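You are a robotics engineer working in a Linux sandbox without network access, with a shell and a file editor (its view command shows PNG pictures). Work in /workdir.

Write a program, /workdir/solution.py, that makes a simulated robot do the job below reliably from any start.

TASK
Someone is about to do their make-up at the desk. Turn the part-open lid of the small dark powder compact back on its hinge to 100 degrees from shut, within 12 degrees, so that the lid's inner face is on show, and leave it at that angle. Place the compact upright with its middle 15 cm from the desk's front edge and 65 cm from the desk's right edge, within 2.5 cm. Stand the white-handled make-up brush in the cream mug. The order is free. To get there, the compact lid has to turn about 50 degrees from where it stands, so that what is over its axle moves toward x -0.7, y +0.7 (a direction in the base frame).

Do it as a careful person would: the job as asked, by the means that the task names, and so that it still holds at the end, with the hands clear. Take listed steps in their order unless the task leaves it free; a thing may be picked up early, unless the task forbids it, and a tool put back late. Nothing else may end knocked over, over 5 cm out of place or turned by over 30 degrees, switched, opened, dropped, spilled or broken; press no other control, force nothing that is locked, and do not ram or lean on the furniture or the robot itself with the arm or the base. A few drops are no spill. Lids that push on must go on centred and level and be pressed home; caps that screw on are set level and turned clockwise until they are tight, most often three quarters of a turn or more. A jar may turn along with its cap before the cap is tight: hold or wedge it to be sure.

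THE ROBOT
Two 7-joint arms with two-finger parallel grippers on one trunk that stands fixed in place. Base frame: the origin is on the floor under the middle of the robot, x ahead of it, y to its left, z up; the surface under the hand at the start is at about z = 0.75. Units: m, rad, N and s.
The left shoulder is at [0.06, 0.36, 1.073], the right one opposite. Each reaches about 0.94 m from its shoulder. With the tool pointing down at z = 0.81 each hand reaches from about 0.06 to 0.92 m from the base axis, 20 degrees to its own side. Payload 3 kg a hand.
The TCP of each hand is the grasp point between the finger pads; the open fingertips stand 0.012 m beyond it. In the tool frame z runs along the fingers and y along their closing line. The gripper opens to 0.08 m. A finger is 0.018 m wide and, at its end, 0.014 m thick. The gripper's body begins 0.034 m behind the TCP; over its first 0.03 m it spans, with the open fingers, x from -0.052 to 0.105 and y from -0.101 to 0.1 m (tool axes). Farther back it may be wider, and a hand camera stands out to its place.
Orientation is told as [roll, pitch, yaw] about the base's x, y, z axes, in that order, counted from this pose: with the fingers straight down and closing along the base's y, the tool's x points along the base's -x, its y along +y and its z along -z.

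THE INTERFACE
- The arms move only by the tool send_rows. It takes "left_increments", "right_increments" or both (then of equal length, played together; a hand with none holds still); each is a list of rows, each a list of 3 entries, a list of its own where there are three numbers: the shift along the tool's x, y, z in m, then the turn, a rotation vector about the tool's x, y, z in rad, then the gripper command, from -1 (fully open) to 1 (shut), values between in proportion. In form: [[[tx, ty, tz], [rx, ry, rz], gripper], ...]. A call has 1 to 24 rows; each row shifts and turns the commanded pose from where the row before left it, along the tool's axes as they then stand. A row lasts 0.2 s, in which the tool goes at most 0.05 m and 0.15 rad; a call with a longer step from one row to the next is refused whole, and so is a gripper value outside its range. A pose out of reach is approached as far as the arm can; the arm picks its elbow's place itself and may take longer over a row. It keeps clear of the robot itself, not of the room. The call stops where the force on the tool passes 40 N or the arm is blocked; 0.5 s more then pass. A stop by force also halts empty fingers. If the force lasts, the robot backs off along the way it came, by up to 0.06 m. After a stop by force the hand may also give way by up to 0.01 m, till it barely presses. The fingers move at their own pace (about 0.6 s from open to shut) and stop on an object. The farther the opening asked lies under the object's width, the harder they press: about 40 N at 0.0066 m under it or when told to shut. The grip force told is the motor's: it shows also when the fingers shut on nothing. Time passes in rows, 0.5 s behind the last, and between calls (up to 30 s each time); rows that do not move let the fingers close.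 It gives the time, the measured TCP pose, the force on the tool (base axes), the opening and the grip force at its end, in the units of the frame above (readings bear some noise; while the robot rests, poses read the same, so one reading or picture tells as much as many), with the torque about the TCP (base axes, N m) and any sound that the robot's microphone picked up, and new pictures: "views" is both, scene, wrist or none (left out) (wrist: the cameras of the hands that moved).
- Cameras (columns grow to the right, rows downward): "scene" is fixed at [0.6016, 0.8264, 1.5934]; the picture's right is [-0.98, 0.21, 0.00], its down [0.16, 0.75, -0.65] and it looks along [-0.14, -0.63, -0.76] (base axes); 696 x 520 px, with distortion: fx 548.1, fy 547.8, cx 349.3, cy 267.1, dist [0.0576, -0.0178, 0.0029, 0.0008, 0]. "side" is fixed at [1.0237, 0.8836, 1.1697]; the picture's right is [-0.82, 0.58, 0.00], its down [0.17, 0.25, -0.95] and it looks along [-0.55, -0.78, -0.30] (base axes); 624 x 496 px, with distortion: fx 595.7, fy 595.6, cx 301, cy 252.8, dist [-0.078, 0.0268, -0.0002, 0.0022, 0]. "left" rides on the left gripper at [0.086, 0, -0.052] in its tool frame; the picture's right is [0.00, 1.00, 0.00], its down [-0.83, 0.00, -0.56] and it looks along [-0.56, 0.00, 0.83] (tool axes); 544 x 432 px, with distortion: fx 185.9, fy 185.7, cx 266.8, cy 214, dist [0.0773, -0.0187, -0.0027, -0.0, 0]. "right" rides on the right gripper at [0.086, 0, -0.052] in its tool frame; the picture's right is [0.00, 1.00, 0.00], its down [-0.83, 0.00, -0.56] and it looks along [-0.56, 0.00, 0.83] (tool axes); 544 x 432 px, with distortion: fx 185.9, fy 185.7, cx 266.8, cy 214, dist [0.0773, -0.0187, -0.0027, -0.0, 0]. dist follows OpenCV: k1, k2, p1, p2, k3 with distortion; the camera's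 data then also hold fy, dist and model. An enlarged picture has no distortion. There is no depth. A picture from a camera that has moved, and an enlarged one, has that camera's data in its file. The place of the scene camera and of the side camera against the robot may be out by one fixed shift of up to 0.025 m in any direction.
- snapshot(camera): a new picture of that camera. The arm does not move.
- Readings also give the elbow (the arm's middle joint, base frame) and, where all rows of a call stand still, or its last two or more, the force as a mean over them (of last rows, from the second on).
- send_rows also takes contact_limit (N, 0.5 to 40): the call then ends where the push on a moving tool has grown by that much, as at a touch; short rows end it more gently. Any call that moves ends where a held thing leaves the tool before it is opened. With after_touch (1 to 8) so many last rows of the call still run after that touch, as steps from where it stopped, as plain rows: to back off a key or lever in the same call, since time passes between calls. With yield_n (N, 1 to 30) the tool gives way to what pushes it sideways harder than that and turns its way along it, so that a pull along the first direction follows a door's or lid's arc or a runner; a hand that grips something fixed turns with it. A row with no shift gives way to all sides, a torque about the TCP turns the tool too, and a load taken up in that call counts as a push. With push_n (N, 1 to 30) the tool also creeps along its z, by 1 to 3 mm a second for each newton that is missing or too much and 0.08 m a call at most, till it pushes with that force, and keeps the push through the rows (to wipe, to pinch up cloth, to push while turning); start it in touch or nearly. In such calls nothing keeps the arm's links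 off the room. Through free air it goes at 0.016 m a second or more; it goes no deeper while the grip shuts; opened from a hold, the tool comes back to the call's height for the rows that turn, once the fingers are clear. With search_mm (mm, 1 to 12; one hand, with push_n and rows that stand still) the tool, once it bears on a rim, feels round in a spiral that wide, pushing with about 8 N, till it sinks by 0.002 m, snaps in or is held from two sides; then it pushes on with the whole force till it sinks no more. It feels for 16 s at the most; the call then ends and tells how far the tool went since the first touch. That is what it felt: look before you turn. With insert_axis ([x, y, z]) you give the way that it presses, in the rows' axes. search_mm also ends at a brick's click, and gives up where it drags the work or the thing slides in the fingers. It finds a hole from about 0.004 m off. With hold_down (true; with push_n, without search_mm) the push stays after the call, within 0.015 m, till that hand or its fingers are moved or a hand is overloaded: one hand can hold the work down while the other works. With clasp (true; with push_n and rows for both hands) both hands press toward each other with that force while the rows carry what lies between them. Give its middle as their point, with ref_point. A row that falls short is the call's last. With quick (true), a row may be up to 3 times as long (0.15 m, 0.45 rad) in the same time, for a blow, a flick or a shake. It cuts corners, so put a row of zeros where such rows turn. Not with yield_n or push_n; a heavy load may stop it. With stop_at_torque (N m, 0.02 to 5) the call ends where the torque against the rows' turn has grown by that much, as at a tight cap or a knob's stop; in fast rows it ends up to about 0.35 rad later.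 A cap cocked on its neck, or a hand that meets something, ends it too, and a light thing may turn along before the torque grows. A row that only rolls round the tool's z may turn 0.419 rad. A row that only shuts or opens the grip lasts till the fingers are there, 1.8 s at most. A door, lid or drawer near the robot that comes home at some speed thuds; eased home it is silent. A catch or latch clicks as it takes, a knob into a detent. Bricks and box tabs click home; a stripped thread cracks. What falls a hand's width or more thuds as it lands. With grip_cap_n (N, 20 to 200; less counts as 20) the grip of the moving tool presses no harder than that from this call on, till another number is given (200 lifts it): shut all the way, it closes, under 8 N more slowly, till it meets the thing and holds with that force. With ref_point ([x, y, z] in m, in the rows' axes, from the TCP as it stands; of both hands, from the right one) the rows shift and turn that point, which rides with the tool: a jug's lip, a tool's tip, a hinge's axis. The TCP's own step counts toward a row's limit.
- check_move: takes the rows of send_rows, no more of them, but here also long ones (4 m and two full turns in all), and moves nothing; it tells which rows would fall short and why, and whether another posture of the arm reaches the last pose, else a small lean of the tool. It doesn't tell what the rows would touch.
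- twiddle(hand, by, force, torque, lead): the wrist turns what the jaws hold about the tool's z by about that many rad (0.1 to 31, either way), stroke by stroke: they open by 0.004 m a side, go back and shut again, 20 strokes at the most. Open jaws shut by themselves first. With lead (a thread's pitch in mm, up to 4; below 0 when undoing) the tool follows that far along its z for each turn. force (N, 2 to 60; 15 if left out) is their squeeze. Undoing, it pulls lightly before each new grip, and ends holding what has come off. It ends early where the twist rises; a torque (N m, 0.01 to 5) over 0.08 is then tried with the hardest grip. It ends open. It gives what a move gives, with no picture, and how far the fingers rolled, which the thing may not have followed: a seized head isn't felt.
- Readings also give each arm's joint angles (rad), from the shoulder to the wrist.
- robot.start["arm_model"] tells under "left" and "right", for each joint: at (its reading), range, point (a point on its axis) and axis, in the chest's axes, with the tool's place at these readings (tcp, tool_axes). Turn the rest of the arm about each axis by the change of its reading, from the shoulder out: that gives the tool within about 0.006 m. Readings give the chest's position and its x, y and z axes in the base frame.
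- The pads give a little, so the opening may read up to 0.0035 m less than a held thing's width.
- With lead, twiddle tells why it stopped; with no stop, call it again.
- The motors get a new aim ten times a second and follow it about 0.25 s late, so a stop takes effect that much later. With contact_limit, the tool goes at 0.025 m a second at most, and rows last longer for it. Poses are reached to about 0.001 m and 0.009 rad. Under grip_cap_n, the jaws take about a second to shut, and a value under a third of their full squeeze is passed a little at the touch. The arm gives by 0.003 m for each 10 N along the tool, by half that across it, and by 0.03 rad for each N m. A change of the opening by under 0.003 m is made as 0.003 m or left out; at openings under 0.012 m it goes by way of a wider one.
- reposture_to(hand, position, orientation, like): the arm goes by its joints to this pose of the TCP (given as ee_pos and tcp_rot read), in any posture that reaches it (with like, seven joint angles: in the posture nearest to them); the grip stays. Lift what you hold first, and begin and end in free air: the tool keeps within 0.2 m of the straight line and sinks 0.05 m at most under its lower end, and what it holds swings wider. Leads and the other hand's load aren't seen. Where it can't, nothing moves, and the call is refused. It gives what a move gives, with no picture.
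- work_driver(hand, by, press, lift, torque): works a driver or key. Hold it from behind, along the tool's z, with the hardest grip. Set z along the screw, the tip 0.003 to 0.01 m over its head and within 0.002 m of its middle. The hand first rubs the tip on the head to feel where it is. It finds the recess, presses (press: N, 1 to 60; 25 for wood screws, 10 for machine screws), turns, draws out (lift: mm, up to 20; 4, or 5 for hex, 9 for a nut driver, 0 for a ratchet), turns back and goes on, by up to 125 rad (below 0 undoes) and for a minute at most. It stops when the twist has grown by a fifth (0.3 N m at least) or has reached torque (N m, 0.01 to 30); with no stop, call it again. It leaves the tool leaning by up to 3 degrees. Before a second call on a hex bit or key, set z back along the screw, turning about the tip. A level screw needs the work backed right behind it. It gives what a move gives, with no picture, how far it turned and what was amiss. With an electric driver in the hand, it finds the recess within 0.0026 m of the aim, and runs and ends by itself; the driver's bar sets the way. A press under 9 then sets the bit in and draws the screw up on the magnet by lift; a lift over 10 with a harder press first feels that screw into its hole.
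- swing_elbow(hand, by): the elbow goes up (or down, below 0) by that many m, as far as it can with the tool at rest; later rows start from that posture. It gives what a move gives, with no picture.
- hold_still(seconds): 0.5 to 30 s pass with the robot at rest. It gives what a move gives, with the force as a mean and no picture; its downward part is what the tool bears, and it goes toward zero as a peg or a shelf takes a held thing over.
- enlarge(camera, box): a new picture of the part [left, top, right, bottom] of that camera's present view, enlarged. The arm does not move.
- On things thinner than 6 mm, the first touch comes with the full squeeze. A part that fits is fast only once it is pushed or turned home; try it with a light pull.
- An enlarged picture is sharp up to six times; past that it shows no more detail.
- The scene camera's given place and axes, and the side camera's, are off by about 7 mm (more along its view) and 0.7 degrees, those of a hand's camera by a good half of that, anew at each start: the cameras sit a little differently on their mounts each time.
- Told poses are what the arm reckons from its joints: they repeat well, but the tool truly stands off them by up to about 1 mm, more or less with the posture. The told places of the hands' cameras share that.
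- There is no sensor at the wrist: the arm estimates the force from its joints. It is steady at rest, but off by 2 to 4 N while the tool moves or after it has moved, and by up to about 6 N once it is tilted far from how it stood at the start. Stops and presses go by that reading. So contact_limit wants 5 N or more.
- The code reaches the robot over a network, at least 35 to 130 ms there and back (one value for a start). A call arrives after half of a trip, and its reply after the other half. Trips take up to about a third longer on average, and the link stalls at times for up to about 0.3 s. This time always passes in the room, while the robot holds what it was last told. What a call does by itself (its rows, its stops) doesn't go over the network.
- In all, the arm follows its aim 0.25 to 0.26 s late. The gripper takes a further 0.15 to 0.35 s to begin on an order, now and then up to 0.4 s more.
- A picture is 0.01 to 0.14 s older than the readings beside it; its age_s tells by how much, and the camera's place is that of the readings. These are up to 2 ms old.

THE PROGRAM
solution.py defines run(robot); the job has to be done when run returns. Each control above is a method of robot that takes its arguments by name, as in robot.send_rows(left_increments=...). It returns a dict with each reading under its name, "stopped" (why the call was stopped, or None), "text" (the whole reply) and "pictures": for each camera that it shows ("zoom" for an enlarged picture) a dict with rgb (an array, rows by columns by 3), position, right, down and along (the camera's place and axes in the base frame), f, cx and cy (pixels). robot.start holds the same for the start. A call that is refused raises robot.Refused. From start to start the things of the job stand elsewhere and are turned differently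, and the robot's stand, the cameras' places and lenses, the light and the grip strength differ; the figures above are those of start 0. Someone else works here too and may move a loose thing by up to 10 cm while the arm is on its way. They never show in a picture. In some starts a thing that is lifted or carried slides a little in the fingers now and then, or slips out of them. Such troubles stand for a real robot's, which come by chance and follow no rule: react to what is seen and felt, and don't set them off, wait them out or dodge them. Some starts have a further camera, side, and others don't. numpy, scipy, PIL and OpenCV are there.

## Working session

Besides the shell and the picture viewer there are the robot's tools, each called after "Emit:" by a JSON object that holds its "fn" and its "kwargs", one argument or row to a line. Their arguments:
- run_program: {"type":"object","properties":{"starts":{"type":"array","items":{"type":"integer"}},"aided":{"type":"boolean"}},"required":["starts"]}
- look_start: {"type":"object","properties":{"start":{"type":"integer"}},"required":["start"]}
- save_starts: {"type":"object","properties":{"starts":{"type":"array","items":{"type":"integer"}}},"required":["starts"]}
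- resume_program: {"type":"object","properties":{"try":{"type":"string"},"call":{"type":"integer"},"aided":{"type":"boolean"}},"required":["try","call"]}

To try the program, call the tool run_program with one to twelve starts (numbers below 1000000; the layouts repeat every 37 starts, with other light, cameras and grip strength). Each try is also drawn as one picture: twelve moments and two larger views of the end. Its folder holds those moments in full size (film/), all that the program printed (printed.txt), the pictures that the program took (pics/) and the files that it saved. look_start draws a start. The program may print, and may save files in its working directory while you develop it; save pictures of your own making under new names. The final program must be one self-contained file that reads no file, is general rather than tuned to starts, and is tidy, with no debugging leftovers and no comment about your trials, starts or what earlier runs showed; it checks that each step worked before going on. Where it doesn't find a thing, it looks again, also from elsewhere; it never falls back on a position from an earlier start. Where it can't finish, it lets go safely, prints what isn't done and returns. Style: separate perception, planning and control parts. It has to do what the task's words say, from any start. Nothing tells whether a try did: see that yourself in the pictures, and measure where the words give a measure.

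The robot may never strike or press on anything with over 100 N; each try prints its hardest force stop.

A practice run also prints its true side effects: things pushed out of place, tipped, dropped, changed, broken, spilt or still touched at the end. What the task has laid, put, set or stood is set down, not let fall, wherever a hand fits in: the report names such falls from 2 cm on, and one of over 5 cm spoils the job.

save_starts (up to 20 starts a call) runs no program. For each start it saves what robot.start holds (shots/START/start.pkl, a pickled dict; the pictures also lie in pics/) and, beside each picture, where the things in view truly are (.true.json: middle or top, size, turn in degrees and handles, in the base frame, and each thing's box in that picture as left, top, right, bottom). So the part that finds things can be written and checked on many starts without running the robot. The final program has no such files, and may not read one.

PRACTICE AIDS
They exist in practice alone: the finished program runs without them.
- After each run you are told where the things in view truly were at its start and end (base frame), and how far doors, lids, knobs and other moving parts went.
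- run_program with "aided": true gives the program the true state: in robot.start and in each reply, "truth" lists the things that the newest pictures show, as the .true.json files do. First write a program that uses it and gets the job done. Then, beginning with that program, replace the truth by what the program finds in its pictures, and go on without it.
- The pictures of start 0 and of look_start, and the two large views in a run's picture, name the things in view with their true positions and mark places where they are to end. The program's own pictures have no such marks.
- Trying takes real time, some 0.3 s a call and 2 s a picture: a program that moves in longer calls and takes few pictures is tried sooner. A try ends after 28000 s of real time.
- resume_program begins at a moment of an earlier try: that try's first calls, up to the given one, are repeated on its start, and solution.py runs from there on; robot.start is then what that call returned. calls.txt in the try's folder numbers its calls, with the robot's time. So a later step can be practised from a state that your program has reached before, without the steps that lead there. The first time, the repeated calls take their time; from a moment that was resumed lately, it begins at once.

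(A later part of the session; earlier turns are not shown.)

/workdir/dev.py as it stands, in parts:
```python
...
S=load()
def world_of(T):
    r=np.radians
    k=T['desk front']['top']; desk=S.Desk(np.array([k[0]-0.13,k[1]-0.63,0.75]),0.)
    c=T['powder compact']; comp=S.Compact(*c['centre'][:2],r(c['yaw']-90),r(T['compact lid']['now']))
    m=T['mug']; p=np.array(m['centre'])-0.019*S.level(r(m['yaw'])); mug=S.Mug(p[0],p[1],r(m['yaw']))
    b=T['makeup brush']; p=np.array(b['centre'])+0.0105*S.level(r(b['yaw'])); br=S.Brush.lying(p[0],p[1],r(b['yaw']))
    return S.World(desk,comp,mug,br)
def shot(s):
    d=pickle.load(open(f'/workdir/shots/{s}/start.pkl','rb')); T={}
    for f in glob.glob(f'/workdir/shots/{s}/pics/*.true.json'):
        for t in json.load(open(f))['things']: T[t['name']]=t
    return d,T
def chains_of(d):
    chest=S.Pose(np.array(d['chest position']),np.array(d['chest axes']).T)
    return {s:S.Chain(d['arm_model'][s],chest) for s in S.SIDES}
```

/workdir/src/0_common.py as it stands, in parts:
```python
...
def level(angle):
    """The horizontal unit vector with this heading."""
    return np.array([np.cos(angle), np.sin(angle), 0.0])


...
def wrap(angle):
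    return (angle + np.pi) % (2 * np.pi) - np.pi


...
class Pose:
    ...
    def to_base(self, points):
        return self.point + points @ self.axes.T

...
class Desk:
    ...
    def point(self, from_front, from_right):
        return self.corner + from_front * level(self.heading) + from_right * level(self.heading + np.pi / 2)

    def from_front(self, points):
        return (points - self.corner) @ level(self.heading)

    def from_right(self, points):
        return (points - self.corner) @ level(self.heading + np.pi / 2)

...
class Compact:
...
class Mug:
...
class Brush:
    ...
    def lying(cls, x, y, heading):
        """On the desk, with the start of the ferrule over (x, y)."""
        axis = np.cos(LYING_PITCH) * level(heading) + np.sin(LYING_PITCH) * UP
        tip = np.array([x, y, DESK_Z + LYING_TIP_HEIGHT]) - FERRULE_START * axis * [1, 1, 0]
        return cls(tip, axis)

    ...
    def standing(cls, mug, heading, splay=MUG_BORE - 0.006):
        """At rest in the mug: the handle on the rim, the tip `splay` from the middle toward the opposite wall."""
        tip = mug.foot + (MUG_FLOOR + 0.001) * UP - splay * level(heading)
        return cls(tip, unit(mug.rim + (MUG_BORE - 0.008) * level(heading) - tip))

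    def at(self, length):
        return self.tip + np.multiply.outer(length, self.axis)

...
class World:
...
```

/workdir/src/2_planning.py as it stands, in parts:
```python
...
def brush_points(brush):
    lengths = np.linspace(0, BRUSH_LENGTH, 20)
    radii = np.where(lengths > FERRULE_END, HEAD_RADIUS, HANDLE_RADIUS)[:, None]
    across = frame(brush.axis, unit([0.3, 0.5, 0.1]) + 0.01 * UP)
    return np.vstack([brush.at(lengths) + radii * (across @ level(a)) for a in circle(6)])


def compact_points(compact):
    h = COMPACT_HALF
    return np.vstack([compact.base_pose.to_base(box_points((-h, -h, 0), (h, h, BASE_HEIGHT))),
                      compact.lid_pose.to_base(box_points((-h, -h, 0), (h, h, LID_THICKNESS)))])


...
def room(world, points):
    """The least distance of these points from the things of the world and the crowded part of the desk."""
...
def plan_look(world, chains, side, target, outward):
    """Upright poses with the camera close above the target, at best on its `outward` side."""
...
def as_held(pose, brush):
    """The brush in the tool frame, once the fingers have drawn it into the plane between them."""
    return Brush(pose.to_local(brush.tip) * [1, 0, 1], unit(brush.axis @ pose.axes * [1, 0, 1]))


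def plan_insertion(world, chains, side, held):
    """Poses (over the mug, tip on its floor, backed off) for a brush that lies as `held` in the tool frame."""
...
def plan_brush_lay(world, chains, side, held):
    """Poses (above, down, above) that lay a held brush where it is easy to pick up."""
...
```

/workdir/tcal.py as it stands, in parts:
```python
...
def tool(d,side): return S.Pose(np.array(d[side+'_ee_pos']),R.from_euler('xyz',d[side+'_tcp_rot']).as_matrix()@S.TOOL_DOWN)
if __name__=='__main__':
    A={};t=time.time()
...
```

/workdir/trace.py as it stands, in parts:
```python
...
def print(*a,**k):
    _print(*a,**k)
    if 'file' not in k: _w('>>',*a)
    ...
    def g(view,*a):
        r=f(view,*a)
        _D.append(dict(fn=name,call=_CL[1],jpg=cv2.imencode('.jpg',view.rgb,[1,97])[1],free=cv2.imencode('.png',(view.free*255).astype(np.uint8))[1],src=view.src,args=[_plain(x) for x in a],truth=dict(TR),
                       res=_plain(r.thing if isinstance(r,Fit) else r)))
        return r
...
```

Emit:
{"fn": "run_program", "kwargs": {
  "starts": [14,21,4,1,3,7,9,29,33,35],
  "aided": true
}}

```text
start 14: the program ran to its end; ended at 229 s after 160 calls; force stops 0; side effects: none; picture: runs/016_start14/film.png
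truly, at the start (base frame, m): compact lid middle [0.753, -0.046, 0.791], turned to 49.9 degrees (shut 0.0, open 115.0); powder compact middle [0.739, -0.046, 0.757], turned -88.0 degrees; desk front top [0.62, -0.12, 0.75], turned -90.0 degrees; makeup brush middle [0.719, -0.19, 0.766], turned 83.0 degrees; mug middle [0.746, 0.184, 0.797], turned -73.0 degrees; bedside cabinet middle [1.148, -0.918, 0.25], turned -90.0 degrees; pocket tissue pack middle [0.868, 0.302, 0.761], turned 10.0 degrees; tissue middle [0.908, 0.129, 0.754], its own corners [[0.86, 0.229, 0.75], [0.829, 0.043, 0.754], [0.888, 0.112, 0.761], [0.997, 0.204, 0.751]], 85% lying open; left desk drawer middle [0.69, 0.246, 0.649], slid to 0.0 (shut 0.0, open 0.35)
truly, at the end (base frame, m): compact lid middle [0.681, -0.093, 0.794], turned to 103.2 degrees (shut 0.0, open 115.0); powder compact middle [0.639, -0.095, 0.757], turned -88.0 degrees; desk front top [0.62, -0.12, 0.75], turned -90.0 degrees; makeup brush middle [0.754, 0.202, 0.834], turned -2.0 degrees; mug middle [0.746, 0.184, 0.797], turned -73.0 degrees; bedside cabinet middle [1.148, -0.918, 0.25], turned -90.0 degrees; pocket tissue pack middle [0.868, 0.302, 0.761], turned 10.0 degrees; sponge middle [0.58, 0.59, 0.766]
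truly, parts that move: compact lid turns from 0 (shut) to 115 (open) degrees: 49.9 at the start, 49.8 to 103.2 on the way, 103.2 at the end; left desk drawer slides from 0 (shut) to 350 (open) mm: 0 at the start, 0 to 0 on the way, 0 at the end; right desk drawer slides from 0 (shut) to 350 (open) mm: 0 at the start, 0 to 0 on the way, 0 at the end; laptop lid turns from 0 (shut) to 135 (open) degrees: -0 at the start, -0 to -0 on the way, -0 at the end
stand_brush: there is no grasp on the brush
shift_brush: the brush is not where it was
stand_brush: there is no grasp on the brush
shift_brush: done
stand_brush: done
turn_lid: done
carry_compact: done
The job is done.

start 21: the program ran to its end; ended at 202 s after 138 calls; force stops 0; side effects: none; picture: runs/016_start21/film.png
truly, at the start (base frame, m): compact lid middle [0.626, -0.134, 0.791], turned to 49.9 degrees (shut 0.0, open 115.0); powder compact middle [0.632, -0.146, 0.757], turned 26.0 degrees; desk front top [0.57, -0.07, 0.75], turned -90.0 degrees; makeup brush middle [0.486, 0.033, 0.766], turned 76.0 degrees; mug middle [0.511, 0.207, 0.797], turned 85.0 degrees; bedside cabinet middle [1.098, -0.868, 0.25], turned -90.0 degrees
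truly, at the end (base frame, m): compact lid middle [0.57, -0.014, 0.795], turned to 99.4 degrees (shut 0.0, open 115.0); powder compact middle [0.588, -0.05, 0.757], turned 26.0 degrees; desk front top [0.57, -0.07, 0.75], turned -90.0 degrees; makeup brush middle [0.521, 0.192, 0.834], turned 7.0 degrees; mug middle [0.511, 0.207, 0.797], turned 85.0 degrees; bedside cabinet middle [1.098, -0.868, 0.25], turned -90.0 degrees; pocket tissue pack middle [0.818, 0.352, 0.761], turned 10.0 degrees; left desk drawer middle [0.64, 0.296, 0.649], slid to 0.0 (shut 0.0, open 0.35); right desk drawer middle [0.64, -0.353, 0.649], slid to 0.0 (shut 0.0, open 0.35); tissue middle [0.858, 0.18, 0.754], its own corners [[0.81, 0.279, 0.75], [0.779, 0.093, 0.754], [0.838, 0.162, 0.761], [0.947, 0.254, 0.751]], 85% lying open
truly, parts that move: compact lid turns from 0 (shut) to 115 (open) degrees: 49.9 at the start, 49.8 to 99.4 on the way, 99.4 at the end; left desk drawer slides from 0 (shut) to 350 (open) mm: 0 at the start, 0 to 0 on the way, 0 at the end; right desk drawer slides from 0 (shut) to 350 (open) mm: 0 at the start, 0 to 0 on the way, 0 at the end; hand soap pump slides from 0 (shut) to 13 (open) mm: -0 at the start, -0 to -0 on the way, -0 at the end; sprayer button slides from 0 (shut) to 4 (open) mm: -0 at the start, -0 to -0 on the way, -0 at the end
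stand_brush: there is no grasp on the brush
shift_brush: done
stand_brush: done
turn_lid: done
carry_compact: done
The job is done.

start 4: the program ran to its end; ended at 154 s after 104 calls; force stops 0; side effects: none; picture: runs/016_start4/film.png
truly, at the start (base frame, m): compact lid middle [0.665, -0.242, 0.791], turned to 49.9 degrees (shut 0.0, open 115.0); powder compact middle [0.67, -0.229, 0.757], turned 161.0 degrees; desk front top [0.62, -0.12, 0.75], turned -90.0 degrees; makeup brush middle [0.649, 0.016, 0.766], turned -10.0 degrees; mug middle [0.607, 0.338, 0.797], turned 143.0 degrees; bedside cabinet middle [1.148, -0.918, 0.25], turned -90.0 degrees
truly, at the end (base frame, m): compact lid middle [0.627, -0.139, 0.795], turned to 98.1 degrees (shut 0.0, open 115.0); powder compact middle [0.64, -0.102, 0.757], turned 161.0 degrees; desk front top [0.62, -0.12, 0.75], turned -90.0 degrees; makeup brush middle [0.634, 0.327, 0.833], turned 16.0 degrees; mug middle [0.607, 0.338, 0.797], turned 143.0 degrees; bedside cabinet middle [1.148, -0.918, 0.25], turned -90.0 degrees; pocket tissue pack middle [0.868, 0.302, 0.761], turned 10.0 degrees; left desk drawer middle [0.69, 0.246, 0.649], slid to 0.0 (shut 0.0, open 0.35); right desk drawer middle [0.69, -0.403, 0.649], slid to 0.0 (shut 0.0, open 0.35); sponge middle [0.58, 0.59, 0.766]; tissue middle [0.908, 0.129, 0.754], its own corners [[0.86, 0.229, 0.75], [0.829, 0.043, 0.754], [0.888, 0.112, 0.761], [0.997, 0.204, 0.751]], 85% lying open; travel pot lid middle [0.83, 0.55, 0.783], turned -90.0 degrees
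truly, parts that move: compact lid turns from 0 (shut) to 115 (open) degrees: 49.9 at the start, 49.7 to 98.1 on the way, 98.1 at the end; left desk drawer slides from 0 (shut) to 350 (open) mm: 0 at the start, 0 to 0 on the way, 0 at the end; right desk drawer slides from 0 (shut) to 350 (open) mm: 0 at the start, 0 to 0 on the way, 0 at the end
stand_brush: done
turn_lid: done
carry_compact: done
The job is done.

start 1: the program ran to its end; ended at 187 s after 133 calls; force stops 0; side effects: none; picture: runs/016_start1/film.png
truly, at the start (base frame, m): compact lid middle [0.73, -0.128, 0.791], turned to 49.9 degrees (shut 0.0, open 115.0); powder compact middle [0.721, -0.117, 0.757], turned -141.0 degrees; desk front top [0.62, -0.07, 0.75], turned -90.0 degrees; makeup brush middle [0.552, 0.183, 0.766], turned 123.0 degrees; mug middle [0.589, 0.337, 0.797], turned 174.0 degrees
truly, at the end (base frame, m): compact lid middle [0.666, -0.082, 0.794], turned to 100.9 degrees (shut 0.0, open 115.0); powder compact middle [0.638, -0.052, 0.757], turned -138.0 degrees; desk front top [0.62, -0.07, 0.75], turned -90.0 degrees; makeup brush middle [0.621, 0.336, 0.833], turned 28.0 degrees; mug middle [0.589, 0.337, 0.797], turned 174.0 degrees; bedside cabinet middle [1.148, -0.868, 0.25], turned -90.0 degrees; pocket tissue pack middle [0.868, 0.352, 0.761], turned 10.0 degrees; left desk drawer middle [0.69, 0.296, 0.649], slid to 0.0 (shut 0.0, open 0.35); right desk drawer middle [0.69, -0.353, 0.649], slid to 0.0 (shut 0.0, open 0.35); tissue middle [0.908, 0.179, 0.754], its own corners [[0.86, 0.279, 0.75], [0.829, 0.093, 0.754], [0.888, 0.162, 0.761], [0.997, 0.254, 0.751]], 85% lying open
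truly, parts that move: compact lid turns from 0 (shut) to 115 (open) degrees: 49.9 at the start, 49.7 to 101.7 on the way, 100.9 at the end; right desk drawer slides from 0 (shut) to 350 (open) mm: 0 at the start, 0 to 0 on the way, 0 at the end; left desk drawer slides from 0 (shut) to 350 (open) mm: 0 at the start, 0 to 0 on the way, 0 at the end; sprayer button slides from 0 (shut) to 4 (open) mm: -0 at the start, -0 to -0 on the way, -0 at the end
stand_brush: done
turn_lid: done
turn_lid: done
carry_compact: done
The job is done.

start 3: the program ran to its end; ended at 188 s after 124 calls; force stops 0; side effects: none; picture: runs/016_start3/film.png
truly, at the start (base frame, m): compact lid middle [0.723, -0.258, 0.791], turned to 49.9 degrees (shut 0.0, open 115.0); powder compact middle [0.717, -0.245, 0.757], turned -156.0 degrees; desk front top [0.62, -0.02, 0.75], turned -90.0 degrees; makeup brush middle [0.661, 0.26, 0.766], turned 51.0 degrees; mug middle [0.609, 0.442, 0.797], turned 73.0 degrees; bedside cabinet middle [1.148, -0.818, 0.25], turned -90.0 degrees; right desk drawer middle [0.69, -0.303, 0.649], slid to 0.0 (shut 0.0, open 0.35)
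truly, at the end (base frame, m): compact lid middle [0.666, -0.031, 0.794], turned to 100.2 degrees (shut 0.0, open 115.0); powder compact middle [0.637, -0.003, 0.757], turned -134.0 degrees; desk front top [0.62, -0.02, 0.75], turned -90.0 degrees; makeup brush middle [0.612, 0.434, 0.834], turned 46.0 degrees; mug middle [0.609, 0.442, 0.797], turned 73.0 degrees; bedside cabinet middle [1.148, -0.818, 0.25], turned -90.0 degrees; pocket tissue pack middle [0.868, 0.402, 0.761], turned 10.0 degrees; right desk drawer middle [0.69, -0.303, 0.649], slid to 0.0 (shut 0.0, open 0.35); tissue middle [0.908, 0.229, 0.754], its own corners [[0.86, 0.329, 0.75], [0.829, 0.143, 0.754], [0.888, 0.212, 0.761], [0.997, 0.304, 0.751]], 85% lying open; left desk drawer middle [0.69, 0.346, 0.649], slid to 0.0 (shut 0.0, open 0.35)
truly, parts that move: compact lid turns from 0 (shut) to 115 (open) degrees: 49.9 at the start, 49.8 to 100.2 on the way, 100.2 at the end; right desk drawer slides from 0 (shut) to 350 (open) mm: 0 at the start, 0 to 0 on the way, 0 at the end; left desk drawer slides from 0 (shut) to 350 (open) mm: 0 at the start, 0 to 0 on the way, 0 at the end; hand soap pump slides from 0 (shut) to 13 (open) mm: -0 at the start, -0 to -0 on the way, -0 at the end
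stand_brush: done
turn_lid: done
carry_compact: the compact is not where it was
carry_compact: done
The job is done.

start 7: the program ran to its end; ended at 172 s after 112 calls; force stops 0; side effects: none; picture: runs/016_start7/film.png
truly, at the start (base frame, m): compact lid middle [0.715, -0.05, 0.791], turned to 49.9 degrees (shut 0.0, open 115.0); powder compact middle [0.727, -0.043, 0.757], turned 120.0 degrees; desk front top [0.62, -0.02, 0.75], turned -90.0 degrees; makeup brush middle [0.605, 0.236, 0.766], turned -101.0 degrees; mug middle [0.73, 0.357, 0.797], turned -26.0 degrees; bedside cabinet middle [1.148, -0.818, 0.25], turned -90.0 degrees
truly, at the end (base frame, m): compact lid middle [0.601, -0.016, 0.795], turned to 99.7 degrees (shut 0.0, open 115.0); powder compact middle [0.636, 0.003, 0.757], turned 120.0 degrees; desk front top [0.62, -0.02, 0.75], turned -90.0 degrees; makeup brush middle [0.725, 0.37, 0.834], turned 24.0 degrees; mug middle [0.73, 0.357, 0.797], turned -26.0 degrees; bedside cabinet middle [1.148, -0.818, 0.25], turned -90.0 degrees; pocket tissue pack middle [0.868, 0.402, 0.761], turned 10.0 degrees; right desk drawer middle [0.69, -0.303, 0.649], slid to 0.0 (shut 0.0, open 0.35); tissue middle [0.908, 0.229, 0.754], its own corners [[0.86, 0.329, 0.75], [0.829, 0.143, 0.754], [0.888, 0.212, 0.761], [0.997, 0.304, 0.751]], 85% lying open; left desk drawer middle [0.69, 0.346, 0.649], slid to 0.0 (shut 0.0, open 0.35)
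truly, parts that move: compact lid turns from 0 (shut) to 115 (open) degrees: 49.9 at the start, 49.6 to 99.8 on the way, 99.7 at the end; right desk drawer slides from 0 (shut) to 350 (open) mm: 0 at the start, 0 to 0 on the way, 0 at the end; left desk drawer slides from 0 (shut) to 350 (open) mm: 0 at the start, 0 to 0 on the way, 0 at the end; laptop lid turns from 0 (shut) to 135 (open) degrees: -0 at the start, -0 to -0 on the way, -0 at the end
stand_brush: done
turn_lid: done
carry_compact: there is no grasp on the compact
draw_compact: done
The job is done.

start 9: the program ran to its end; ended at 272 s after 159 calls; force stops 0; side effects: none; picture: runs/016_start9/film.png
truly, at the start (base frame, m): compact lid middle [0.641, -0.095, 0.791], turned to 49.9 degrees (shut 0.0, open 115.0); powder compact middle [0.655, -0.095, 0.757], turned 89.0 degrees; desk front top [0.57, -0.07, 0.75], turned -90.0 degrees; makeup brush middle [0.5, 0.075, 0.766], turned -123.0 degrees; mug middle [0.509, 0.245, 0.797], turned -172.0 degrees; bedside cabinet middle [1.098, -0.868, 0.25], turned -90.0 degrees; pocket tissue pack middle [0.818, 0.352, 0.761], turned 10.0 degrees
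truly, at the end (base frame, m): compact lid middle [0.551, -0.069, 0.794], turned to 102.9 degrees (shut 0.0, open 115.0); powder compact middle [0.586, -0.046, 0.757], turned 123.0 degrees; desk front top [0.57, -0.07, 0.75], turned -90.0 degrees; makeup brush middle [0.539, 0.252, 0.834], turned 5.0 degrees; mug middle [0.509, 0.245, 0.797], turned -172.0 degrees; bedside cabinet middle [1.098, -0.868, 0.25], turned -90.0 degrees; pocket tissue pack middle [0.818, 0.352, 0.761], turned 10.0 degrees; left desk drawer middle [0.64, 0.296, 0.649], slid to 0.0 (shut 0.0, open 0.35); right desk drawer middle [0.64, -0.353, 0.649], slid to 0.0 (shut 0.0, open 0.35); tissue middle [0.858, 0.179, 0.754], its own corners [[0.81, 0.279, 0.75], [0.779, 0.093, 0.754], [0.838, 0.162, 0.761], [0.947, 0.254, 0.751]], 85% lying open
truly, parts that move: compact lid turns from 0 (shut) to 115 (open) degrees: 49.9 at the start, 49.4 to 106.6 on the way, 102.9 at the end; right desk drawer slides from 0 (shut) to 350 (open) mm: 0 at the start, 0 to 0 on the way, 0 at the end; hand soap pump slides from 0 (shut) to 13 (open) mm: -0 at the start, -0 to -0 on the way, -0 at the end; left desk drawer slides from 0 (shut) to 350 (open) mm: 0 at the start, 0 to 0 on the way, 0 at the end; laptop lid turns from 0 (shut) to 135 (open) degrees: -0 at the start, -0 to -0 on the way, -0 at the end
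stand_brush: done
turn_lid: done
carry_compact: the compact is not where it was
turn_lid: done
carry_compact: done
The job is done.

start 29: the program ran to its end; ended at 244 s after 155 calls; force stops 0; side effects: none; picture: runs/016_start29/film.png
truly, at the start (base frame, m): compact lid middle [0.653, -0.102, 0.791], turned to 49.9 degrees (shut 0.0, open 115.0); powder compact middle [0.667, -0.101, 0.757], turned 94.0 degrees; desk front top [0.57, -0.02, 0.75], turned -90.0 degrees; makeup brush middle [0.539, 0.137, 0.766], turned -140.0 degrees; mug middle [0.49, 0.304, 0.797], turned -4.0 degrees; bedside cabinet middle [1.098, -0.818, 0.25], turned -90.0 degrees; pocket tissue pack middle [0.818, 0.402, 0.761], turned 10.0 degrees; tissue middle [0.858, 0.229, 0.754], its own corners [[0.81, 0.329, 0.75], [0.779, 0.143, 0.754], [0.838, 0.212, 0.761], [0.947, 0.304, 0.751]], 85% lying open; left desk drawer middle [0.64, 0.346, 0.649], slid to 0.0 (shut 0.0, open 0.35)
truly, at the end (base frame, m): compact lid middle [0.561, -0.034, 0.794], turned to 101.2 degrees (shut 0.0, open 115.0); powder compact middle [0.589, -0.004, 0.757], turned 138.0 degrees; desk front top [0.57, -0.02, 0.75], turned -90.0 degrees; makeup brush middle [0.485, 0.302, 0.834], turned 0.0 degrees; mug middle [0.49, 0.304, 0.797], turned -4.0 degrees; bedside cabinet middle [1.098, -0.818, 0.25], turned -90.0 degrees; pocket tissue pack middle [0.818, 0.402, 0.761], turned 10.0 degrees; right desk drawer middle [0.64, -0.303, 0.649], slid to 0.0 (shut 0.0, open 0.35); tissue middle [0.858, 0.229, 0.754], its own corners [[0.81, 0.329, 0.75], [0.779, 0.143, 0.754], [0.838, 0.212, 0.761], [0.947, 0.304, 0.751]], 85% lying open; left desk drawer middle [0.64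, 0.346, 0.649], slid to 0.0 (shut 0.0, open 0.35)
truly, parts that move: compact lid turns from 0 (shut) to 115 (open) degrees: 49.9 at the start, 49.9 to 101.2 on the way, 101.2 at the end; left desk drawer slides from 0 (shut) to 350 (open) mm: 0 at the start, 0 to 0 on the way, 0 at the end; hand soap pump slides from 0 (shut) to 13 (open) mm: -0 at the start, -0 to -0 on the way, -0 at the end; right desk drawer slides from 0 (shut) to 350 (open) mm: 0 at the start, 0 to 0 on the way, 0 at the end; laptop lid turns from 0 (shut) to 135 (open) degrees: -0 at the start, -0 to -0 on the way, -0 at the end
stand_brush: done
turn_lid: done
carry_compact: the compact is not where it was
carry_compact: the compact did not get to its place
carry_compact: done
The job is done.

start 33: the program ran to its end; ended at 163 s after 116 calls; force stops 0; side effects: none; picture: runs/016_start33/film.png
truly, at the start (base frame, m): compact lid middle [0.734, -0.239, 0.791], turned to 49.9 degrees (shut 0.0, open 115.0); powder compact middle [0.737, -0.225, 0.757], turned 169.0 degrees; desk front top [0.67, -0.07, 0.75], turned -90.0 degrees; makeup brush middle [0.622, 0.199, 0.766], turned -119.0 degrees; mug middle [0.779, 0.12, 0.797], turned 89.0 degrees; bedside cabinet middle [1.198, -0.868, 0.25], turned -90.0 degrees
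truly, at the end (base frame, m): compact lid middle [0.679, -0.09, 0.794], turned to 104.7 degrees (shut 0.0, open 115.0); powder compact middle [0.687, -0.048, 0.757], turned 169.0 degrees; desk front top [0.67, -0.07, 0.75], turned -90.0 degrees; makeup brush middle [0.79, 0.108, 0.833], turned 39.0 degrees; mug middle [0.779, 0.12, 0.797], turned 89.0 degrees; bedside cabinet middle [1.198, -0.868, 0.25], turned -90.0 degrees; pocket tissue pack middle [0.918, 0.352, 0.761], turned 10.0 degrees; right desk drawer middle [0.74, -0.353, 0.649], slid to 0.0 (shut 0.0, open 0.35); tissue middle [0.958, 0.18, 0.754], its own corners [[0.91, 0.279, 0.75], [0.879, 0.093, 0.754], [0.938, 0.162, 0.761], [1.047, 0.254, 0.751]], 85% lying open
truly, parts that move: compact lid turns from 0 (shut) to 115 (open) degrees: 49.9 at the start, 49.9 to 104.8 on the way, 104.7 at the end; left desk drawer slides from 0 (shut) to 350 (open) mm: 0 at the start, 0 to 0 on the way, 0 at the end; right desk drawer slides from 0 (shut) to 350 (open) mm: 0 at the start, 0 to 0 on the way, 0 at the end; laptop lid turns from 0 (shut) to 135 (open) degrees: -0 at the start, -0 to -0 on the way, -0 at the end; sprayer button slides from 0 (shut) to 4 (open) mm: -0 at the start, -0 to -0 on the way, -0 at the end; hand soap pump slides from 0 (shut) to 13 (open) mm: -0 at the start, -0 to -0 on the way, -0 at the end
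stand_brush: done
turn_lid: done
carry_compact: done
The job is done.

start 35: the program ran to its end; ended at 182 s after 129 calls; force stops 0; side effects: none; picture: runs/016_start35/film.png
truly, at the start (base frame, m): compact lid middle [0.668, -0.144, 0.791], turned to 49.9 degrees (shut 0.0, open 115.0); powder compact middle [0.654, -0.142, 0.757], turned -98.0 degrees; desk front top [0.62, -0.07, 0.75], turned -90.0 degrees; makeup brush middle [0.732, 0.036, 0.766], turned 68.0 degrees; mug middle [0.566, 0.099, 0.797], turned 83.0 degrees; bedside cabinet middle [1.148, -0.868, 0.25], turned -90.0 degrees; right desk drawer middle [0.69, -0.353, 0.649], slid to 0.0 (shut 0.0, open 0.35)
truly, at the end (base frame, m): compact lid middle [0.676, -0.067, 0.794], turned to 101.2 degrees (shut 0.0, open 115.0); powder compact middle [0.638, -0.052, 0.757], turned -112.0 degrees; desk front top [0.62, -0.07, 0.75], turned -90.0 degrees; makeup brush middle [0.563, 0.094, 0.833], turned 113.0 degrees; mug middle [0.566, 0.099, 0.797], turned 83.0 degrees; bedside cabinet middle [1.148, -0.868, 0.25], turned -90.0 degrees; pocket tissue pack middle [0.868, 0.352, 0.761], turned 10.0 degrees; tissue middle [0.908, 0.179, 0.754], its own corners [[0.86, 0.279, 0.75], [0.829, 0.093, 0.754], [0.888, 0.162, 0.761], [0.997, 0.254, 0.751]], 85% lying open
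truly, parts that move: compact lid turns from 0 (shut) to 115 (open) degrees: 49.9 at the start, 49.8 to 101.2 on the way, 101.2 at the end; right desk drawer slides from 0 (shut) to 350 (open) mm: 0 at the start, 0 to 0 on the way, 0 at the end; left desk drawer slides from 0 (shut) to 350 (open) mm: 0 at the start, 0 to 0 on the way, 0 at the end; laptop lid turns from 0 (shut) to 135 (open) degrees: -0 at the start, -0 to -0 on the way, -0 at the end; sprayer button slides from 0 (shut) to 4 (open) mm: -0 at the start, -0 to -0 on the way, -0 at the end
stand_brush: done
turn_lid: done
carry_compact: the compact did not get to its place
carry_compact: done
The job is done.
```

```bash
cd /workdir && echo == 14; sed -n '1,/stand_brush: done/p' runs/016_start14/notes.txt | grep -v "NO$\|fit \[\|compact" | cut -c1-120; for s in 1 9 29; do echo == $s; sed -n '/stand_brush: done/,$p' runs/016_start$s/notes.txt | grep -v "mug\|brush" | cut -c1-120; done
```

```text
== 14
[5 4s] truth makeup brush ((0.719, -0.19, 0.766), 83.0, 0, None)
[5 4s] truth mug ((0.746, 0.184, 0.797), -73.0, 0, None)
[6 4s] desk [ 0.6349 -0.0947  0.75  ]
[7 4s] fit mug 0.7397 0.1985 None match 0.94 view 1.00 ok
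[9 4s] fit brush [ 0.7146 -0.1858  0.76  ] 82.2 stands False match 0.81 view 1.00 ok
[10 4s] >> stand_brush: there is no grasp on the brush
[15 21s] track brush [ 0.7177 -0.1947  0.76  ] 82.8 stands False match 0.85 view 0.90 off 9.3
[15 21s] fit brush [ 0.7177 -0.1947  0.76  ] 82.8 stands False match 0.85 view 0.90 ok
[20 24s] track brush [ 0.719  -0.1876  0.76  ] 82.8 stands False match 0.73 view 1.00 off 7.2
[20 24s] >> shift_brush: the brush is not where it was
[28 36s] fit mug 0.7401 0.1984 None match 0.94 view 1.00 ok
[30 36s] fit brush [ 0.7147 -0.1841  0.76  ] 83.3 stands False match 0.81 view 0.96 ok
[31 36s] >> stand_brush: there is no grasp on the brush
[36 49s] track brush [ 0.718  -0.1894  0.76  ] 83.4 stands False match 0.81 view 0.93 off 6.3
[36 49s] fit brush [ 0.718  -0.1894  0.76  ] 83.4 stands False match 0.81 view 0.93 ok
[41 53s] track brush [ 0.7191 -0.1877  0.76  ] 82.9 stands False match 0.75 view 1.00 off 2.1
[49 68s] set_down -1.7 gap 0.0154
[52 72s] >> shift_brush: done
[58 82s] truth makeup brush ((0.584, 0.055, 0.766), 0.0, 0, None)
[60 82s] fit mug 0.7398 0.1983 None match 0.94 view 1.00 ok
[62 82s] fit brush [0.5832 0.0528 0.76  ] 2.6 stands False match 0.83 view 1.00 ok
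[70 101s] track brush [0.586 0.056 0.76 ] 1.4 stands False match 0.78 view 1.00 off 4.1
[70 101s] fit brush [0.586 0.056 0.76 ] 1.4 stands False match 0.78 view 1.00 ok
[75 104s] track brush [0.5867 0.0551 0.76  ] 2.2 stands False match 0.63 view 1.00 off 1.0
[84 118s] truth makeup brush ((0.745, 0.199, 0.953), -4.0, 74, None)
[84 118s] track mug 0.7397 0.1930 None match 0.75 view 1.00 off 5.3
[84 118s] fit mug 0.7397 0.1930 None match 0.75 view 1.00 ok
[85 123s] stopped: stopped in row 24 (left hand): the force on the tool changed by as much as was asked; the commanded p
[86 124s] set_down 2.0 gap 0.0192
[87 124s] truth makeup brush ((0.744, 0.198, 0.843), -4.0, 73, None)
[87 124s] track mug 0.7400 0.1937 None match 0.87 view 0.65 off 4.6
[87 124s] fit mug 0.7400 0.1937 None match 0.87 view 0.65 ok
[91 128s] truth makeup brush ((0.754, 0.202, 0.834), -2.0, 53, None)
[91 128s] fit brush [0.7569 0.2027 0.8289] -1.7 stands True match 0.82 view 1.00 ok
[91 128s] >> stand_brush: done
== 1
[49 70s] fit compact 0.7196 -0.1185 yaw -137.4 lid 49.6 match 0.99 view 0.84 ok
[55 83s] fit compact 0.7201 -0.1163 yaw -138.6 lid 51.1 match 1.00 view 1.00 ok
[59 86s] track compact 0.7190 -0.1156 yaw -137.1 lid 48.7 match 0.95 view 1.00 off 1.3
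[61 89s] track compact 0.7186 -0.1170 yaw -140.2 lid 47.7 match 0.81 view 0.99 off 1.6
[67 100s] >> turn_lid: done
[73 110s] truth compact lid ((0.745, -0.146, 0.795), None, None, 97.2)
[73 110s] truth powder compact ((0.72, -0.117, 0.757), -139.0, 0, None)
[77 110s] fit compact 0.7186 -0.1186 yaw -136.4 lid 93.7 match 0.99 view 0.72 ok
[83 121s] fit compact 0.7189 -0.1160 yaw -138.3 lid 95.9 match 0.97 view 1.00 ok
[87 124s] track compact 0.7186 -0.1161 yaw -137.3 lid 94.9 match 0.88 view 1.00 off 0.3
[89 127s] track compact 0.7192 -0.1161 yaw -139.1 lid 101.0 match 0.96 view 1.00 off 0.3
[95 138s] >> turn_lid: done
[101 148s] truth compact lid ((0.747, -0.149, 0.794), None, None, 101.5)
[101 148s] truth powder compact ((0.72, -0.118, 0.757), -139.0, 0, None)
[105 148s] fit compact 0.7189 -0.1196 yaw -136.0 lid 98.5 match 0.99 view 0.75 ok
[110 159s] fit compact 0.7196 -0.1167 yaw -138.2 lid 100.1 match 0.96 view 1.00 ok
[114 161s] track compact 0.7188 -0.1170 yaw -138.4 lid 115.0 match 0.99 view 1.00 off 0.8
[116 165s] track compact 0.7199 -0.1155 yaw -140.2 lid 116.4 match 0.82 view 0.67 off 1.3
[120 171s] stopped: stopped in row 3 (right hand): the force on the tool changed by as much as was asked; the commanded 
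[121 173s] set_down 3.1 gap 0.0611
[124 176s] >> carry_compact: done
[129 186s] truth compact lid ((0.666, -0.082, 0.794), None, None, 100.9)
[129 186s] truth powder compact ((0.638, -0.052, 0.757), -138.0, 0, None)
[133 186s] fit compact 0.6375 -0.0537 yaw -135.8 lid 101.2 match 0.89 view 1.00 ok
[133 186s] >> The job is done.
== 9
[48 73s] fit compact 0.6579 -0.0930 yaw 89.2 lid 49.7 match 1.00 view 1.00 ok
[54 89s] fit compact 0.6549 -0.0974 yaw 88.4 lid 50.2 match 0.93 view 1.00 ok
[58 92s] track compact 0.6548 -0.0971 yaw 89.0 lid 48.5 match 0.99 view 1.00 off 0.3
[60 96s] track compact 0.6546 -0.0965 yaw 89.0 lid 49.0 match 0.90 view 1.00 off 1.0
[66 107s] >> turn_lid: done
[72 120s] truth compact lid ((0.615, -0.097, 0.795), None, None, 99.2)
[72 120s] truth powder compact ((0.655, -0.098, 0.757), 88.0, 0, None)
[76 120s] fit compact 0.6571 -0.0961 yaw 87.4 lid 99.4 match 0.88 view 1.00 ok
[82 139s] fit compact 0.6544 -0.1002 yaw 87.8 lid 98.5 match 0.94 view 1.00 ok
[86 141s] track compact 0.6547 -0.0989 yaw 87.6 lid 111.1 match 0.93 view 1.00 off 1.3
[87 145s] stopped: stopped in row 13 (right hand): the force on the tool changed by as much as was asked; the commanded 
[88 145s] truth compact lid ((0.637, -0.053, 0.793), None, None, 106.6)
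[88 145s] truth powder compact ((0.674, -0.029, 0.757), 122.0, 0, None)
[88 145s] track compact 0.6481 -0.0842 yaw 93.7 lid 125.0 match 0.20 view 0.74 off 17.1
[89 147s] >> carry_compact: the compact is not where it was
[95 161s] truth powder compact ((0.673, -0.03, 0.757), 122.0, 0, None)
[99 161s] fit compact 0.6463 -0.0506 yaw 121.3 lid 70.2 match 0.38 view 1.00 NO
[100 161s] fit compact 0.6666 -0.0949 yaw 24.4 lid 94.2 match 0.27 view 1.00 NO
[101 161s] fit compact 0.6768 -0.0271 yaw 122.0 lid 106.8 match 0.90 view 1.00 ok
[107 184s] fit compact 0.6744 -0.0318 yaw 121.9 lid 105.6 match 0.93 view 1.00 ok
[111 189s] track compact 0.6744 -0.0310 yaw 120.0 lid 104.9 match 0.98 view 1.00 off 0.9
[113 192s] track compact 0.6740 -0.0304 yaw 121.6 lid 110.0 match 0.96 view 1.00 off 1.4
[119 203s] >> turn_lid: done
[125 218s] truth compact lid ((0.64, -0.053, 0.794), None, None, 102.8)
[125 218s] truth powder compact ((0.675, -0.03, 0.757), 123.0, 0, None)
[129 218s] fit compact 0.6782 -0.0276 yaw 123.1 lid 103.0 match 0.95 view 1.00 ok
[135 235s] fit compact 0.6756 -0.0318 yaw 123.1 lid 101.9 match 0.93 view 1.00 ok
[139 239s] track compact 0.6749 -0.0305 yaw 123.0 lid 111.3 match 0.97 view 1.00 off 1.5
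[141 243s] track compact 0.6753 -0.0296 yaw 123.3 lid 116.0 match 0.85 view 0.69 off 2.3
[145 250s] stopped: stopped in row 3 (right hand): the force on the tool changed by as much as was asked; the commanded 
[146 251s] set_down 1.8 gap 0.0612
[149 255s] >> carry_compact: done
[155 271s] truth compact lid ((0.551, -0.069, 0.794), None, None, 102.9)
[155 271s] truth powder compact ((0.586, -0.046, 0.757), 123.0, 0, None)
[159 271s] fit compact 0.5887 -0.0436 yaw 121.1 lid 103.7 match 0.90 view 1.00 ok
[159 271s] >> The job is done.
== 29
[47 66s] fit compact 0.6639 -0.1045 yaw 91.5 lid 49.1 match 1.00 view 1.00 ok
[53 81s] fit compact 0.6667 -0.1010 yaw 95.0 lid 49.5 match 0.96 view 1.00 ok
[57 84s] track compact 0.6668 -0.1012 yaw 93.8 lid 48.7 match 1.00 view 1.00 off 0.2
[59 87s] track compact 0.6670 -0.1022 yaw 93.8 lid 48.9 match 0.89 view 1.00 off 1.2
[65 97s] >> turn_lid: done
[71 111s] truth compact lid ((0.627, -0.104, 0.794), None, None, 100.7)
[71 111s] truth powder compact ((0.668, -0.101, 0.757), 94.0, 0, None)
[75 111s] fit compact 0.6640 -0.1043 yaw 91.2 lid 100.4 match 0.88 view 1.00 ok
[81 127s] fit compact 0.6675 -0.1006 yaw 93.9 lid 100.1 match 0.96 view 1.00 ok
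[85 130s] truth compact lid ((0.629, -0.061, 0.794), None, None, 100.7)
[85 130s] truth powder compact ((0.657, -0.033, 0.757), 135.0, 0, None)
[85 130s] track compact 0.6563 -0.0985 yaw 94.0 lid 138.7 match 0.11 view 1.00 off 11.3
[85 130s] >> carry_compact: the compact is not where it was
[95 144s] fit compact 0.6516 -0.0393 yaw 135.1 lid -4.4 match 0.71 view 1.00 NO
[96 144s] fit compact 0.6501 -0.0604 yaw 97.4 lid 62.5 match 0.41 view 1.00 NO
[97 144s] fit compact 0.6540 -0.0369 yaw 136.9 lid 99.0 match 0.99 view 1.00 ok
[103 165s] fit compact 0.6568 -0.0320 yaw 134.6 lid 100.1 match 0.97 view 1.00 ok
[107 167s] track compact 0.6567 -0.0320 yaw 135.0 lid 108.4 match 0.97 view 1.00 off 0.1
[109 171s] track compact 0.6573 -0.0330 yaw 134.3 lid 107.9 match 0.78 view 0.67 off 1.1
[112 175s] stopped: stopped in row 4 (right hand): the held thing left the tool; the commanded pose is now the measured 
[115 179s] >> carry_compact: the compact did not get to its place
[121 194s] truth compact lid ((0.614, -0.058, 0.794), None, None, 101.1)
[121 194s] truth powder compact ((0.641, -0.028, 0.757), 137.0, 0, None)
[125 194s] fit compact 0.6377 -0.0324 yaw 139.3 lid 99.3 match 0.99 view 1.00 ok
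[131 211s] fit compact 0.6405 -0.0271 yaw 137.0 lid 100.7 match 0.97 view 1.00 ok
[135 213s] track compact 0.6404 -0.0272 yaw 137.3 lid 106.4 match 0.96 view 1.00 off 0.1
[137 217s] track compact 0.6418 -0.0277 yaw 136.1 lid 107.1 match 0.77 view 0.74 off 1.5
[141 222s] stopped: stopped in row 3 (right hand): the force on the tool changed by as much as was asked; the commanded 
[142 224s] set_down 0.9 gap 0.0614
[145 227s] >> carry_compact: done
[151 243s] truth compact lid ((0.561, -0.034, 0.794), None, None, 101.2)
[151 243s] truth powder compact ((0.589, -0.004, 0.757), 138.0, 0, None)
[155 243s] fit compact 0.5892 -0.0044 yaw 137.8 lid 100.9 match 0.95 view 1.00 ok
[155 243s] >> The job is done.
```

```bash
cd /workdir && cat tplan.py | head -50; python3 - <<'E'
from dev import *
rows=[]
for s in range(37):
    d,T=shot(s)
    try: w=world_of(T)
    except KeyError as e: print(s,'missing',e); continue
    k=w.desk
    rows.append([k.corner[0],k.corner[1]]+[f(p) for p in (w.compact.foot,w.mug.foot,w.brush.at(0.0865)) for f in (k.from_front,k.from_right)]+[np.linalg.norm((a-b)[:2]) for a,b in ((w.compact.foot,w.mug.foot),(w.compact.foot,w.brush.at(0.0865)),(w.mug.foot,w.brush.at(0.0865)),(w.mug.foot,k.goal),(w.compact.foot,k.goal))])
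R=np.array(rows); np.set_printoptions(precision=3,suppress=True,linewidth=170)
print('cornerx cornery cF cR mF mR bF bR c-m c-b m-b m-g c-g'); print(R.min(0)); print(np.median(R,0)); print(R.max(0))
E
```

```text
from dev import *
from dataclasses import replace
for s in range(37):
    d,T=shot(s); w=world_of(T); ch=chains_of(d); t=time.time()
    p=next(S.plan_brush_pick(w,ch),None); out=f'{s}: '
    if p:
        i=S.plan_insertion(w,ch,p.side,S.in_tool(p.poses[1],w.brush))[0]; z=i.poses[1].axes[:,2]
        out+=f'pick {p.side} {p.cost:.2f} ins {i.cost:.2f} az {np.degrees(np.arctan2(z[1],z[0])):.0f} '; hd=np.arctan2(z[1],z[0])
    else:
        q=S.plan_brush_shift(w,ch); out+=f'SHIFT {[(x.side,round(float(x.cost),2)) for x in q[:1]]} '; hd=0
        if q: l=S.plan_brush_lay(w,ch,q[0].side,S.in_tool(q[0].poses[1],w.brush)); out+=f'lay {[(round(float(x.cost),2),x.poses[1].point.round(2)) for x in l[:1]]} '
    t1=time.time()
    w=replace(w,brush=S.Brush.standing(w.mug,hd))
    l=S.plan_lid(w,ch); out+=f'| lid {[(x.side,round(float(x.cost),2)) for x in l[:1]]} '
    w=replace(w,compact=replace(w.compact,lid=S.LID_GOAL))
    l=S.plan_carry(w,ch); out+=f'carry {[(x.side,round(float(x.cost),2)) for x in l[:1]]} '
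    if not l: l=S.plan_draw(w,ch); out+=f'draw {[(x.side,round(float(x.cost),2)) for x in l[:1]]} '
    print(out,f'{t1-t:.1f} {time.time()-t1:.1f}s')
cornerx cornery cF cR mF mR bF bR c-m c-b m-b m-g c-g
[ 0.44  -0.75   0.161  0.385  0.031  0.78   0.021  0.56   0.24   0.114  0.139  0.151  0.072]
[ 0.49  -0.7    0.212  0.558  0.151  1.02   0.121  0.791  0.463  0.258  0.212  0.376  0.113]
[ 0.54  -0.65   0.25   0.731  0.25   1.125  0.242  0.936  0.678  0.508  0.5    0.475  0.266]
```

```bash
cd /workdir && cat > mc.py <<'E'
from dev import *
from dataclasses import replace
import collections
d,T=shot(0); ch=chains_of(d)
def free(w):
    return (S.room(replace(w,compact=None,desk=None),S.compact_points(w.compact))>0.02 and
            (w.brush.stands or S.room(replace(w,brush=None,desk=None),S.brush_points(w.brush))>0.015 and w.desk.from_front(w.brush.at(np.array([0,0.173]))).min()>0.0)
            and 0.03<w.desk.from_front(w.mug.foot)<0.3 and 0.04<w.desk.from_front(w.compact.foot)<0.3)
def layout(r):
    while True:
        k=S.Desk(np.array([r.choice([.44,.49,.54]),r.choice([-.75,-.7,-.65]),.75]),0.)
        c=k.point(r.uniform(.16,.25),r.uniform(.38,.74)); m=k.point(r.uniform(.03,.25),r.uniform(.78,1.13)); b=k.point(r.uniform(.02,.25),r.uniform(.56,.94))
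        w=S.World(k,S.Compact(c[0],c[1],r.uniform(-3.14,3.14),S.LID_START),S.Mug(m[0],m[1],r.uniform(-3.14,3.14)),S.Brush.lying(b[0],b[1],r.uniform(-3.14,3.14)))
        if free(w) and np.linalg.norm(m-k.goal)>0.15 and np.linalg.norm(m-c)>0.22 and np.linalg.norm(m-b)>0.135 and np.linalg.norm(c-b)>0.11: return w
def shove(r,w,name):
    for _ in range(100):
        v=r.uniform(.04,.1)*S.level(r.uniform(0,6.28)); a=r.uniform(-.9,.9); t=getattr(w,name)
        if name=='compact': n=replace(w,compact=replace(t,x=t.x+v[0],y=t.y+v[1],heading=t.heading+a))
        elif name=='mug': n=replace(w,mug=replace(t,x=t.x+v[0],y=t.y+v[1],handle=t.handle+a))
        else: n=replace(w,brush=S.Brush.lying(*(t.middle+v)[:2],t.heading+a))
        if free(n): return n
    return w
def first(planner,w,name):
    p=next(iter(planner(w,ch)),None)
    if p and S.plan_look(w,ch,p.side,getattr(w,name).middle,p.poses[1].axes[:,0]): return p
def step(w):
    if not w.brush.stands:
        p=first(S.plan_brush_pick,w,'brush')
        if p:
            h=S.as_held(p.poses[1],w.brush); i=S.plan_insertion(w,ch,p.side,h)[0]; a=i.poses[1].axes@h.axis
            return 'stand',replace(w,brush=S.Brush.standing(w.mug,np.arctan2(a[1],a[0])))
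        p=first(S.plan_brush_shift,w,'brush')
        if p:
            h=S.as_held(p.poses[1],w.brush); l=S.plan_brush_lay(w,ch,p.side,h)
            if l:
                P=l[0].poses[1]; a=P.axes@h.axis; return 'shift',replace(w,brush=S.Brush.lying(*P.to_base(h.middle)[:2],np.arctan2(a[1],a[0])))
    c=w.compact; ok=abs(c.lid-S.LID_GOAL)<.01
    if not ok and first(S.plan_lid,w,'compact'): return 'lid',replace(w,compact=replace(c,lid=S.LID_GOAL))
    if np.linalg.norm(c.foot-w.desk.goal)>0.01:
        for n,pl in [('carry',S.plan_carry)]*ok+[('draw',S.plan_draw)]:
            p=first(pl,w,'compact')
            if p:
                R=p.poses[4].axes@p.poses[1].axes.T; g=w.desk.goal
                if p.poses[2].point[2]-p.poses[1].point[2]>0.1: n+='HIGH'
                if p.gap!=S.OPEN_GAP: n+='PINCH'
                return n,replace(w,compact=replace(c,x=g[0],y=g[1],heading=c.heading+np.arctan2(R[1,0],R[0,0])))
    return None,w
def sim(seed):
    r=np.random.default_rng(seed); w=layout(r); log=[]
    who=r.choice(['none','compact','compact2','mug','brush'])
    if who in('compact','mug','brush'): w=shove(r,w,str(who))
    for _ in range(8):
        n,w=step(w)
        if n is None: break
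        log.append(n)
        if n=='lid' and who=='compact2': w=shove(r,w,'compact')
    done=w.brush.stands and abs(w.compact.lid-S.LID_GOAL)<.01 and np.linalg.norm(w.compact.foot-w.desk.goal)<.011
    return done,str(who),log,w
if __name__=='__main__':
    C=collections.Counter()
    for seed in range(int(sys.argv[1]),int(sys.argv[2])):
        done,who,log,w=sim(seed); C[done,' '.join(log)]+=1
        if not done:
            k=w.desk; f=lambda p:(round(float(k.from_front(p)),2),round(float(k.from_right(p)),2))
            print(seed,who,log,'front',k.corner[0],'compact',f(w.compact.foot),round(np.degrees(S.wrap(w.compact.heading))),'mug',f(w.mug.foot),round(np.degrees(S.wrap(w.mug.handle))),'brush',f(w.brush.middle),round(np.degrees(w.brush.heading)),flush=True)
    for k,v in C.most_common(): print(v,k)
E
export OMP_NUM_THREADS=1 OPENBLAS_NUM_THREADS=1; (timeout 560 python3 mc.py 0 150 > /tmp/m1.txt 2>&1 &) ; timeout 560 python3 mc.py 150 300 > /tmp/m2.txt 2>&1; sleep 5; cat /tmp/m1.txt /tmp/m2.txt
```

```text
Traceback (most recent call last):
  File "/workdir/mc.py", line 62, in <module>
    done,who,log,w=sim(seed); C[done,' '.join(log)]+=1
                   ~~~^^^^^^
  File "/workdir/mc.py", line 53, in sim
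    n,w=step(w)
        ~~~~^^^
  File "/workdir/mc.py", line 40, in step
    for n,pl in [('carry',S.plan_carry)]*ok+[('draw',S.plan_draw)]:
                ~~~~~~~~~~~~~~~~~~~~~~~~^~~
TypeError: can't multiply sequence by non-int of type 'numpy.bool'
Traceback (most recent call last):
  File "/workdir/mc.py", line 62, in <module>
    done,who,log,w=sim(seed); C[done,' '.join(log)]+=1
                   ~~~^^^^^^
  File "/workdir/mc.py", line 53, in sim
    n,w=step(w)
        ~~~~^^^
  File "/workdir/mc.py", line 40, in step
    for n,pl in [('carry',S.plan_carry)]*ok+[('draw',S.plan_draw)]:
                ~~~~~~~~~~~~~~~~~~~~~~~~^~~
TypeError: can't multiply sequence by non-int of type 'numpy.bool'
```

```bash
cd /workdir && sed -i 's/\]\*ok+/]*int(ok)+/' mc.py; export OMP_NUM_THREADS=1 OPENBLAS_NUM_THREADS=1; (timeout 560 python3 mc.py 0 150 > /tmp/m1.txt 2>&1 &) ; time timeout 560 python3 mc.py 150 300 > /tmp/m2.txt 2>&1; sleep 15; cat /tmp/m1.txt /tmp/m2.txt
```

```text
33 compact2 ['stand', 'lid'] front 0.54 compact (0.24, 0.73) -1 mug (0.09, 0.99) -107 brush (0.11, 1.0) 23
66 brush ['lid'] front 0.54 compact (0.22, 0.41) -22 mug (0.17, 0.95) -14 brush (0.26, 0.65) 171
89 brush ['lid', 'draw'] front 0.54 compact (0.15, 0.65) 58 mug (0.03, 0.97) -73 brush (0.3, 0.79) -142
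129 (np.True_, 'stand lid carry')
7 (np.True_, 'shift stand lid carry')
6 (np.True_, 'stand lid draw')
3 (np.True_, 'stand draw lid')
1 (np.False_, 'stand lid')
1 (np.False_, 'lid')
1 (np.False_, 'lid draw')
1 (np.True_, 'lid shift stand carry')
1 (np.True_, 'stand draw lid carry')
164 brush ['lid', 'carry'] front 0.49 compact (0.15, 0.65) -169 mug (0.07, 0.84) -143 brush (0.33, 0.76) -118
183 compact2 ['stand', 'lid'] front 0.54 compact (0.3, 0.6) -5 mug (0.05, 1.05) -53 brush (0.06, 1.07) 45
252 none ['shift', 'stand'] front 0.54 compact (0.25, 0.72) 114 mug (0.24, 1.04) -75 brush (0.26, 1.04) 0
257 compact ['stand'] front 0.54 compact (0.3, 0.55) 55 mug (0.24, 1.11) 165 brush (0.26, 1.11) 0
114 (np.True_, 'stand lid carry')
16 (np.True_, 'shift stand lid carry')
10 (np.True_, 'stand lid draw')
2 (np.True_, 'stand draw lid')
1 (np.False_, 'lid carry')
1 (np.False_, 'stand lid')
1 (np.True_, 'shift stand draw lid')
1 (np.True_, 'stand lid')
1 (np.True_, 'stand draw lid carry')
1 (np.False_, 'shift stand')
1 (np.False_, 'stand')
1 (np.True_, 'shift stand lid draw')
real	3m3.074s
user	2m58.889s
sys	0m3.168s
```

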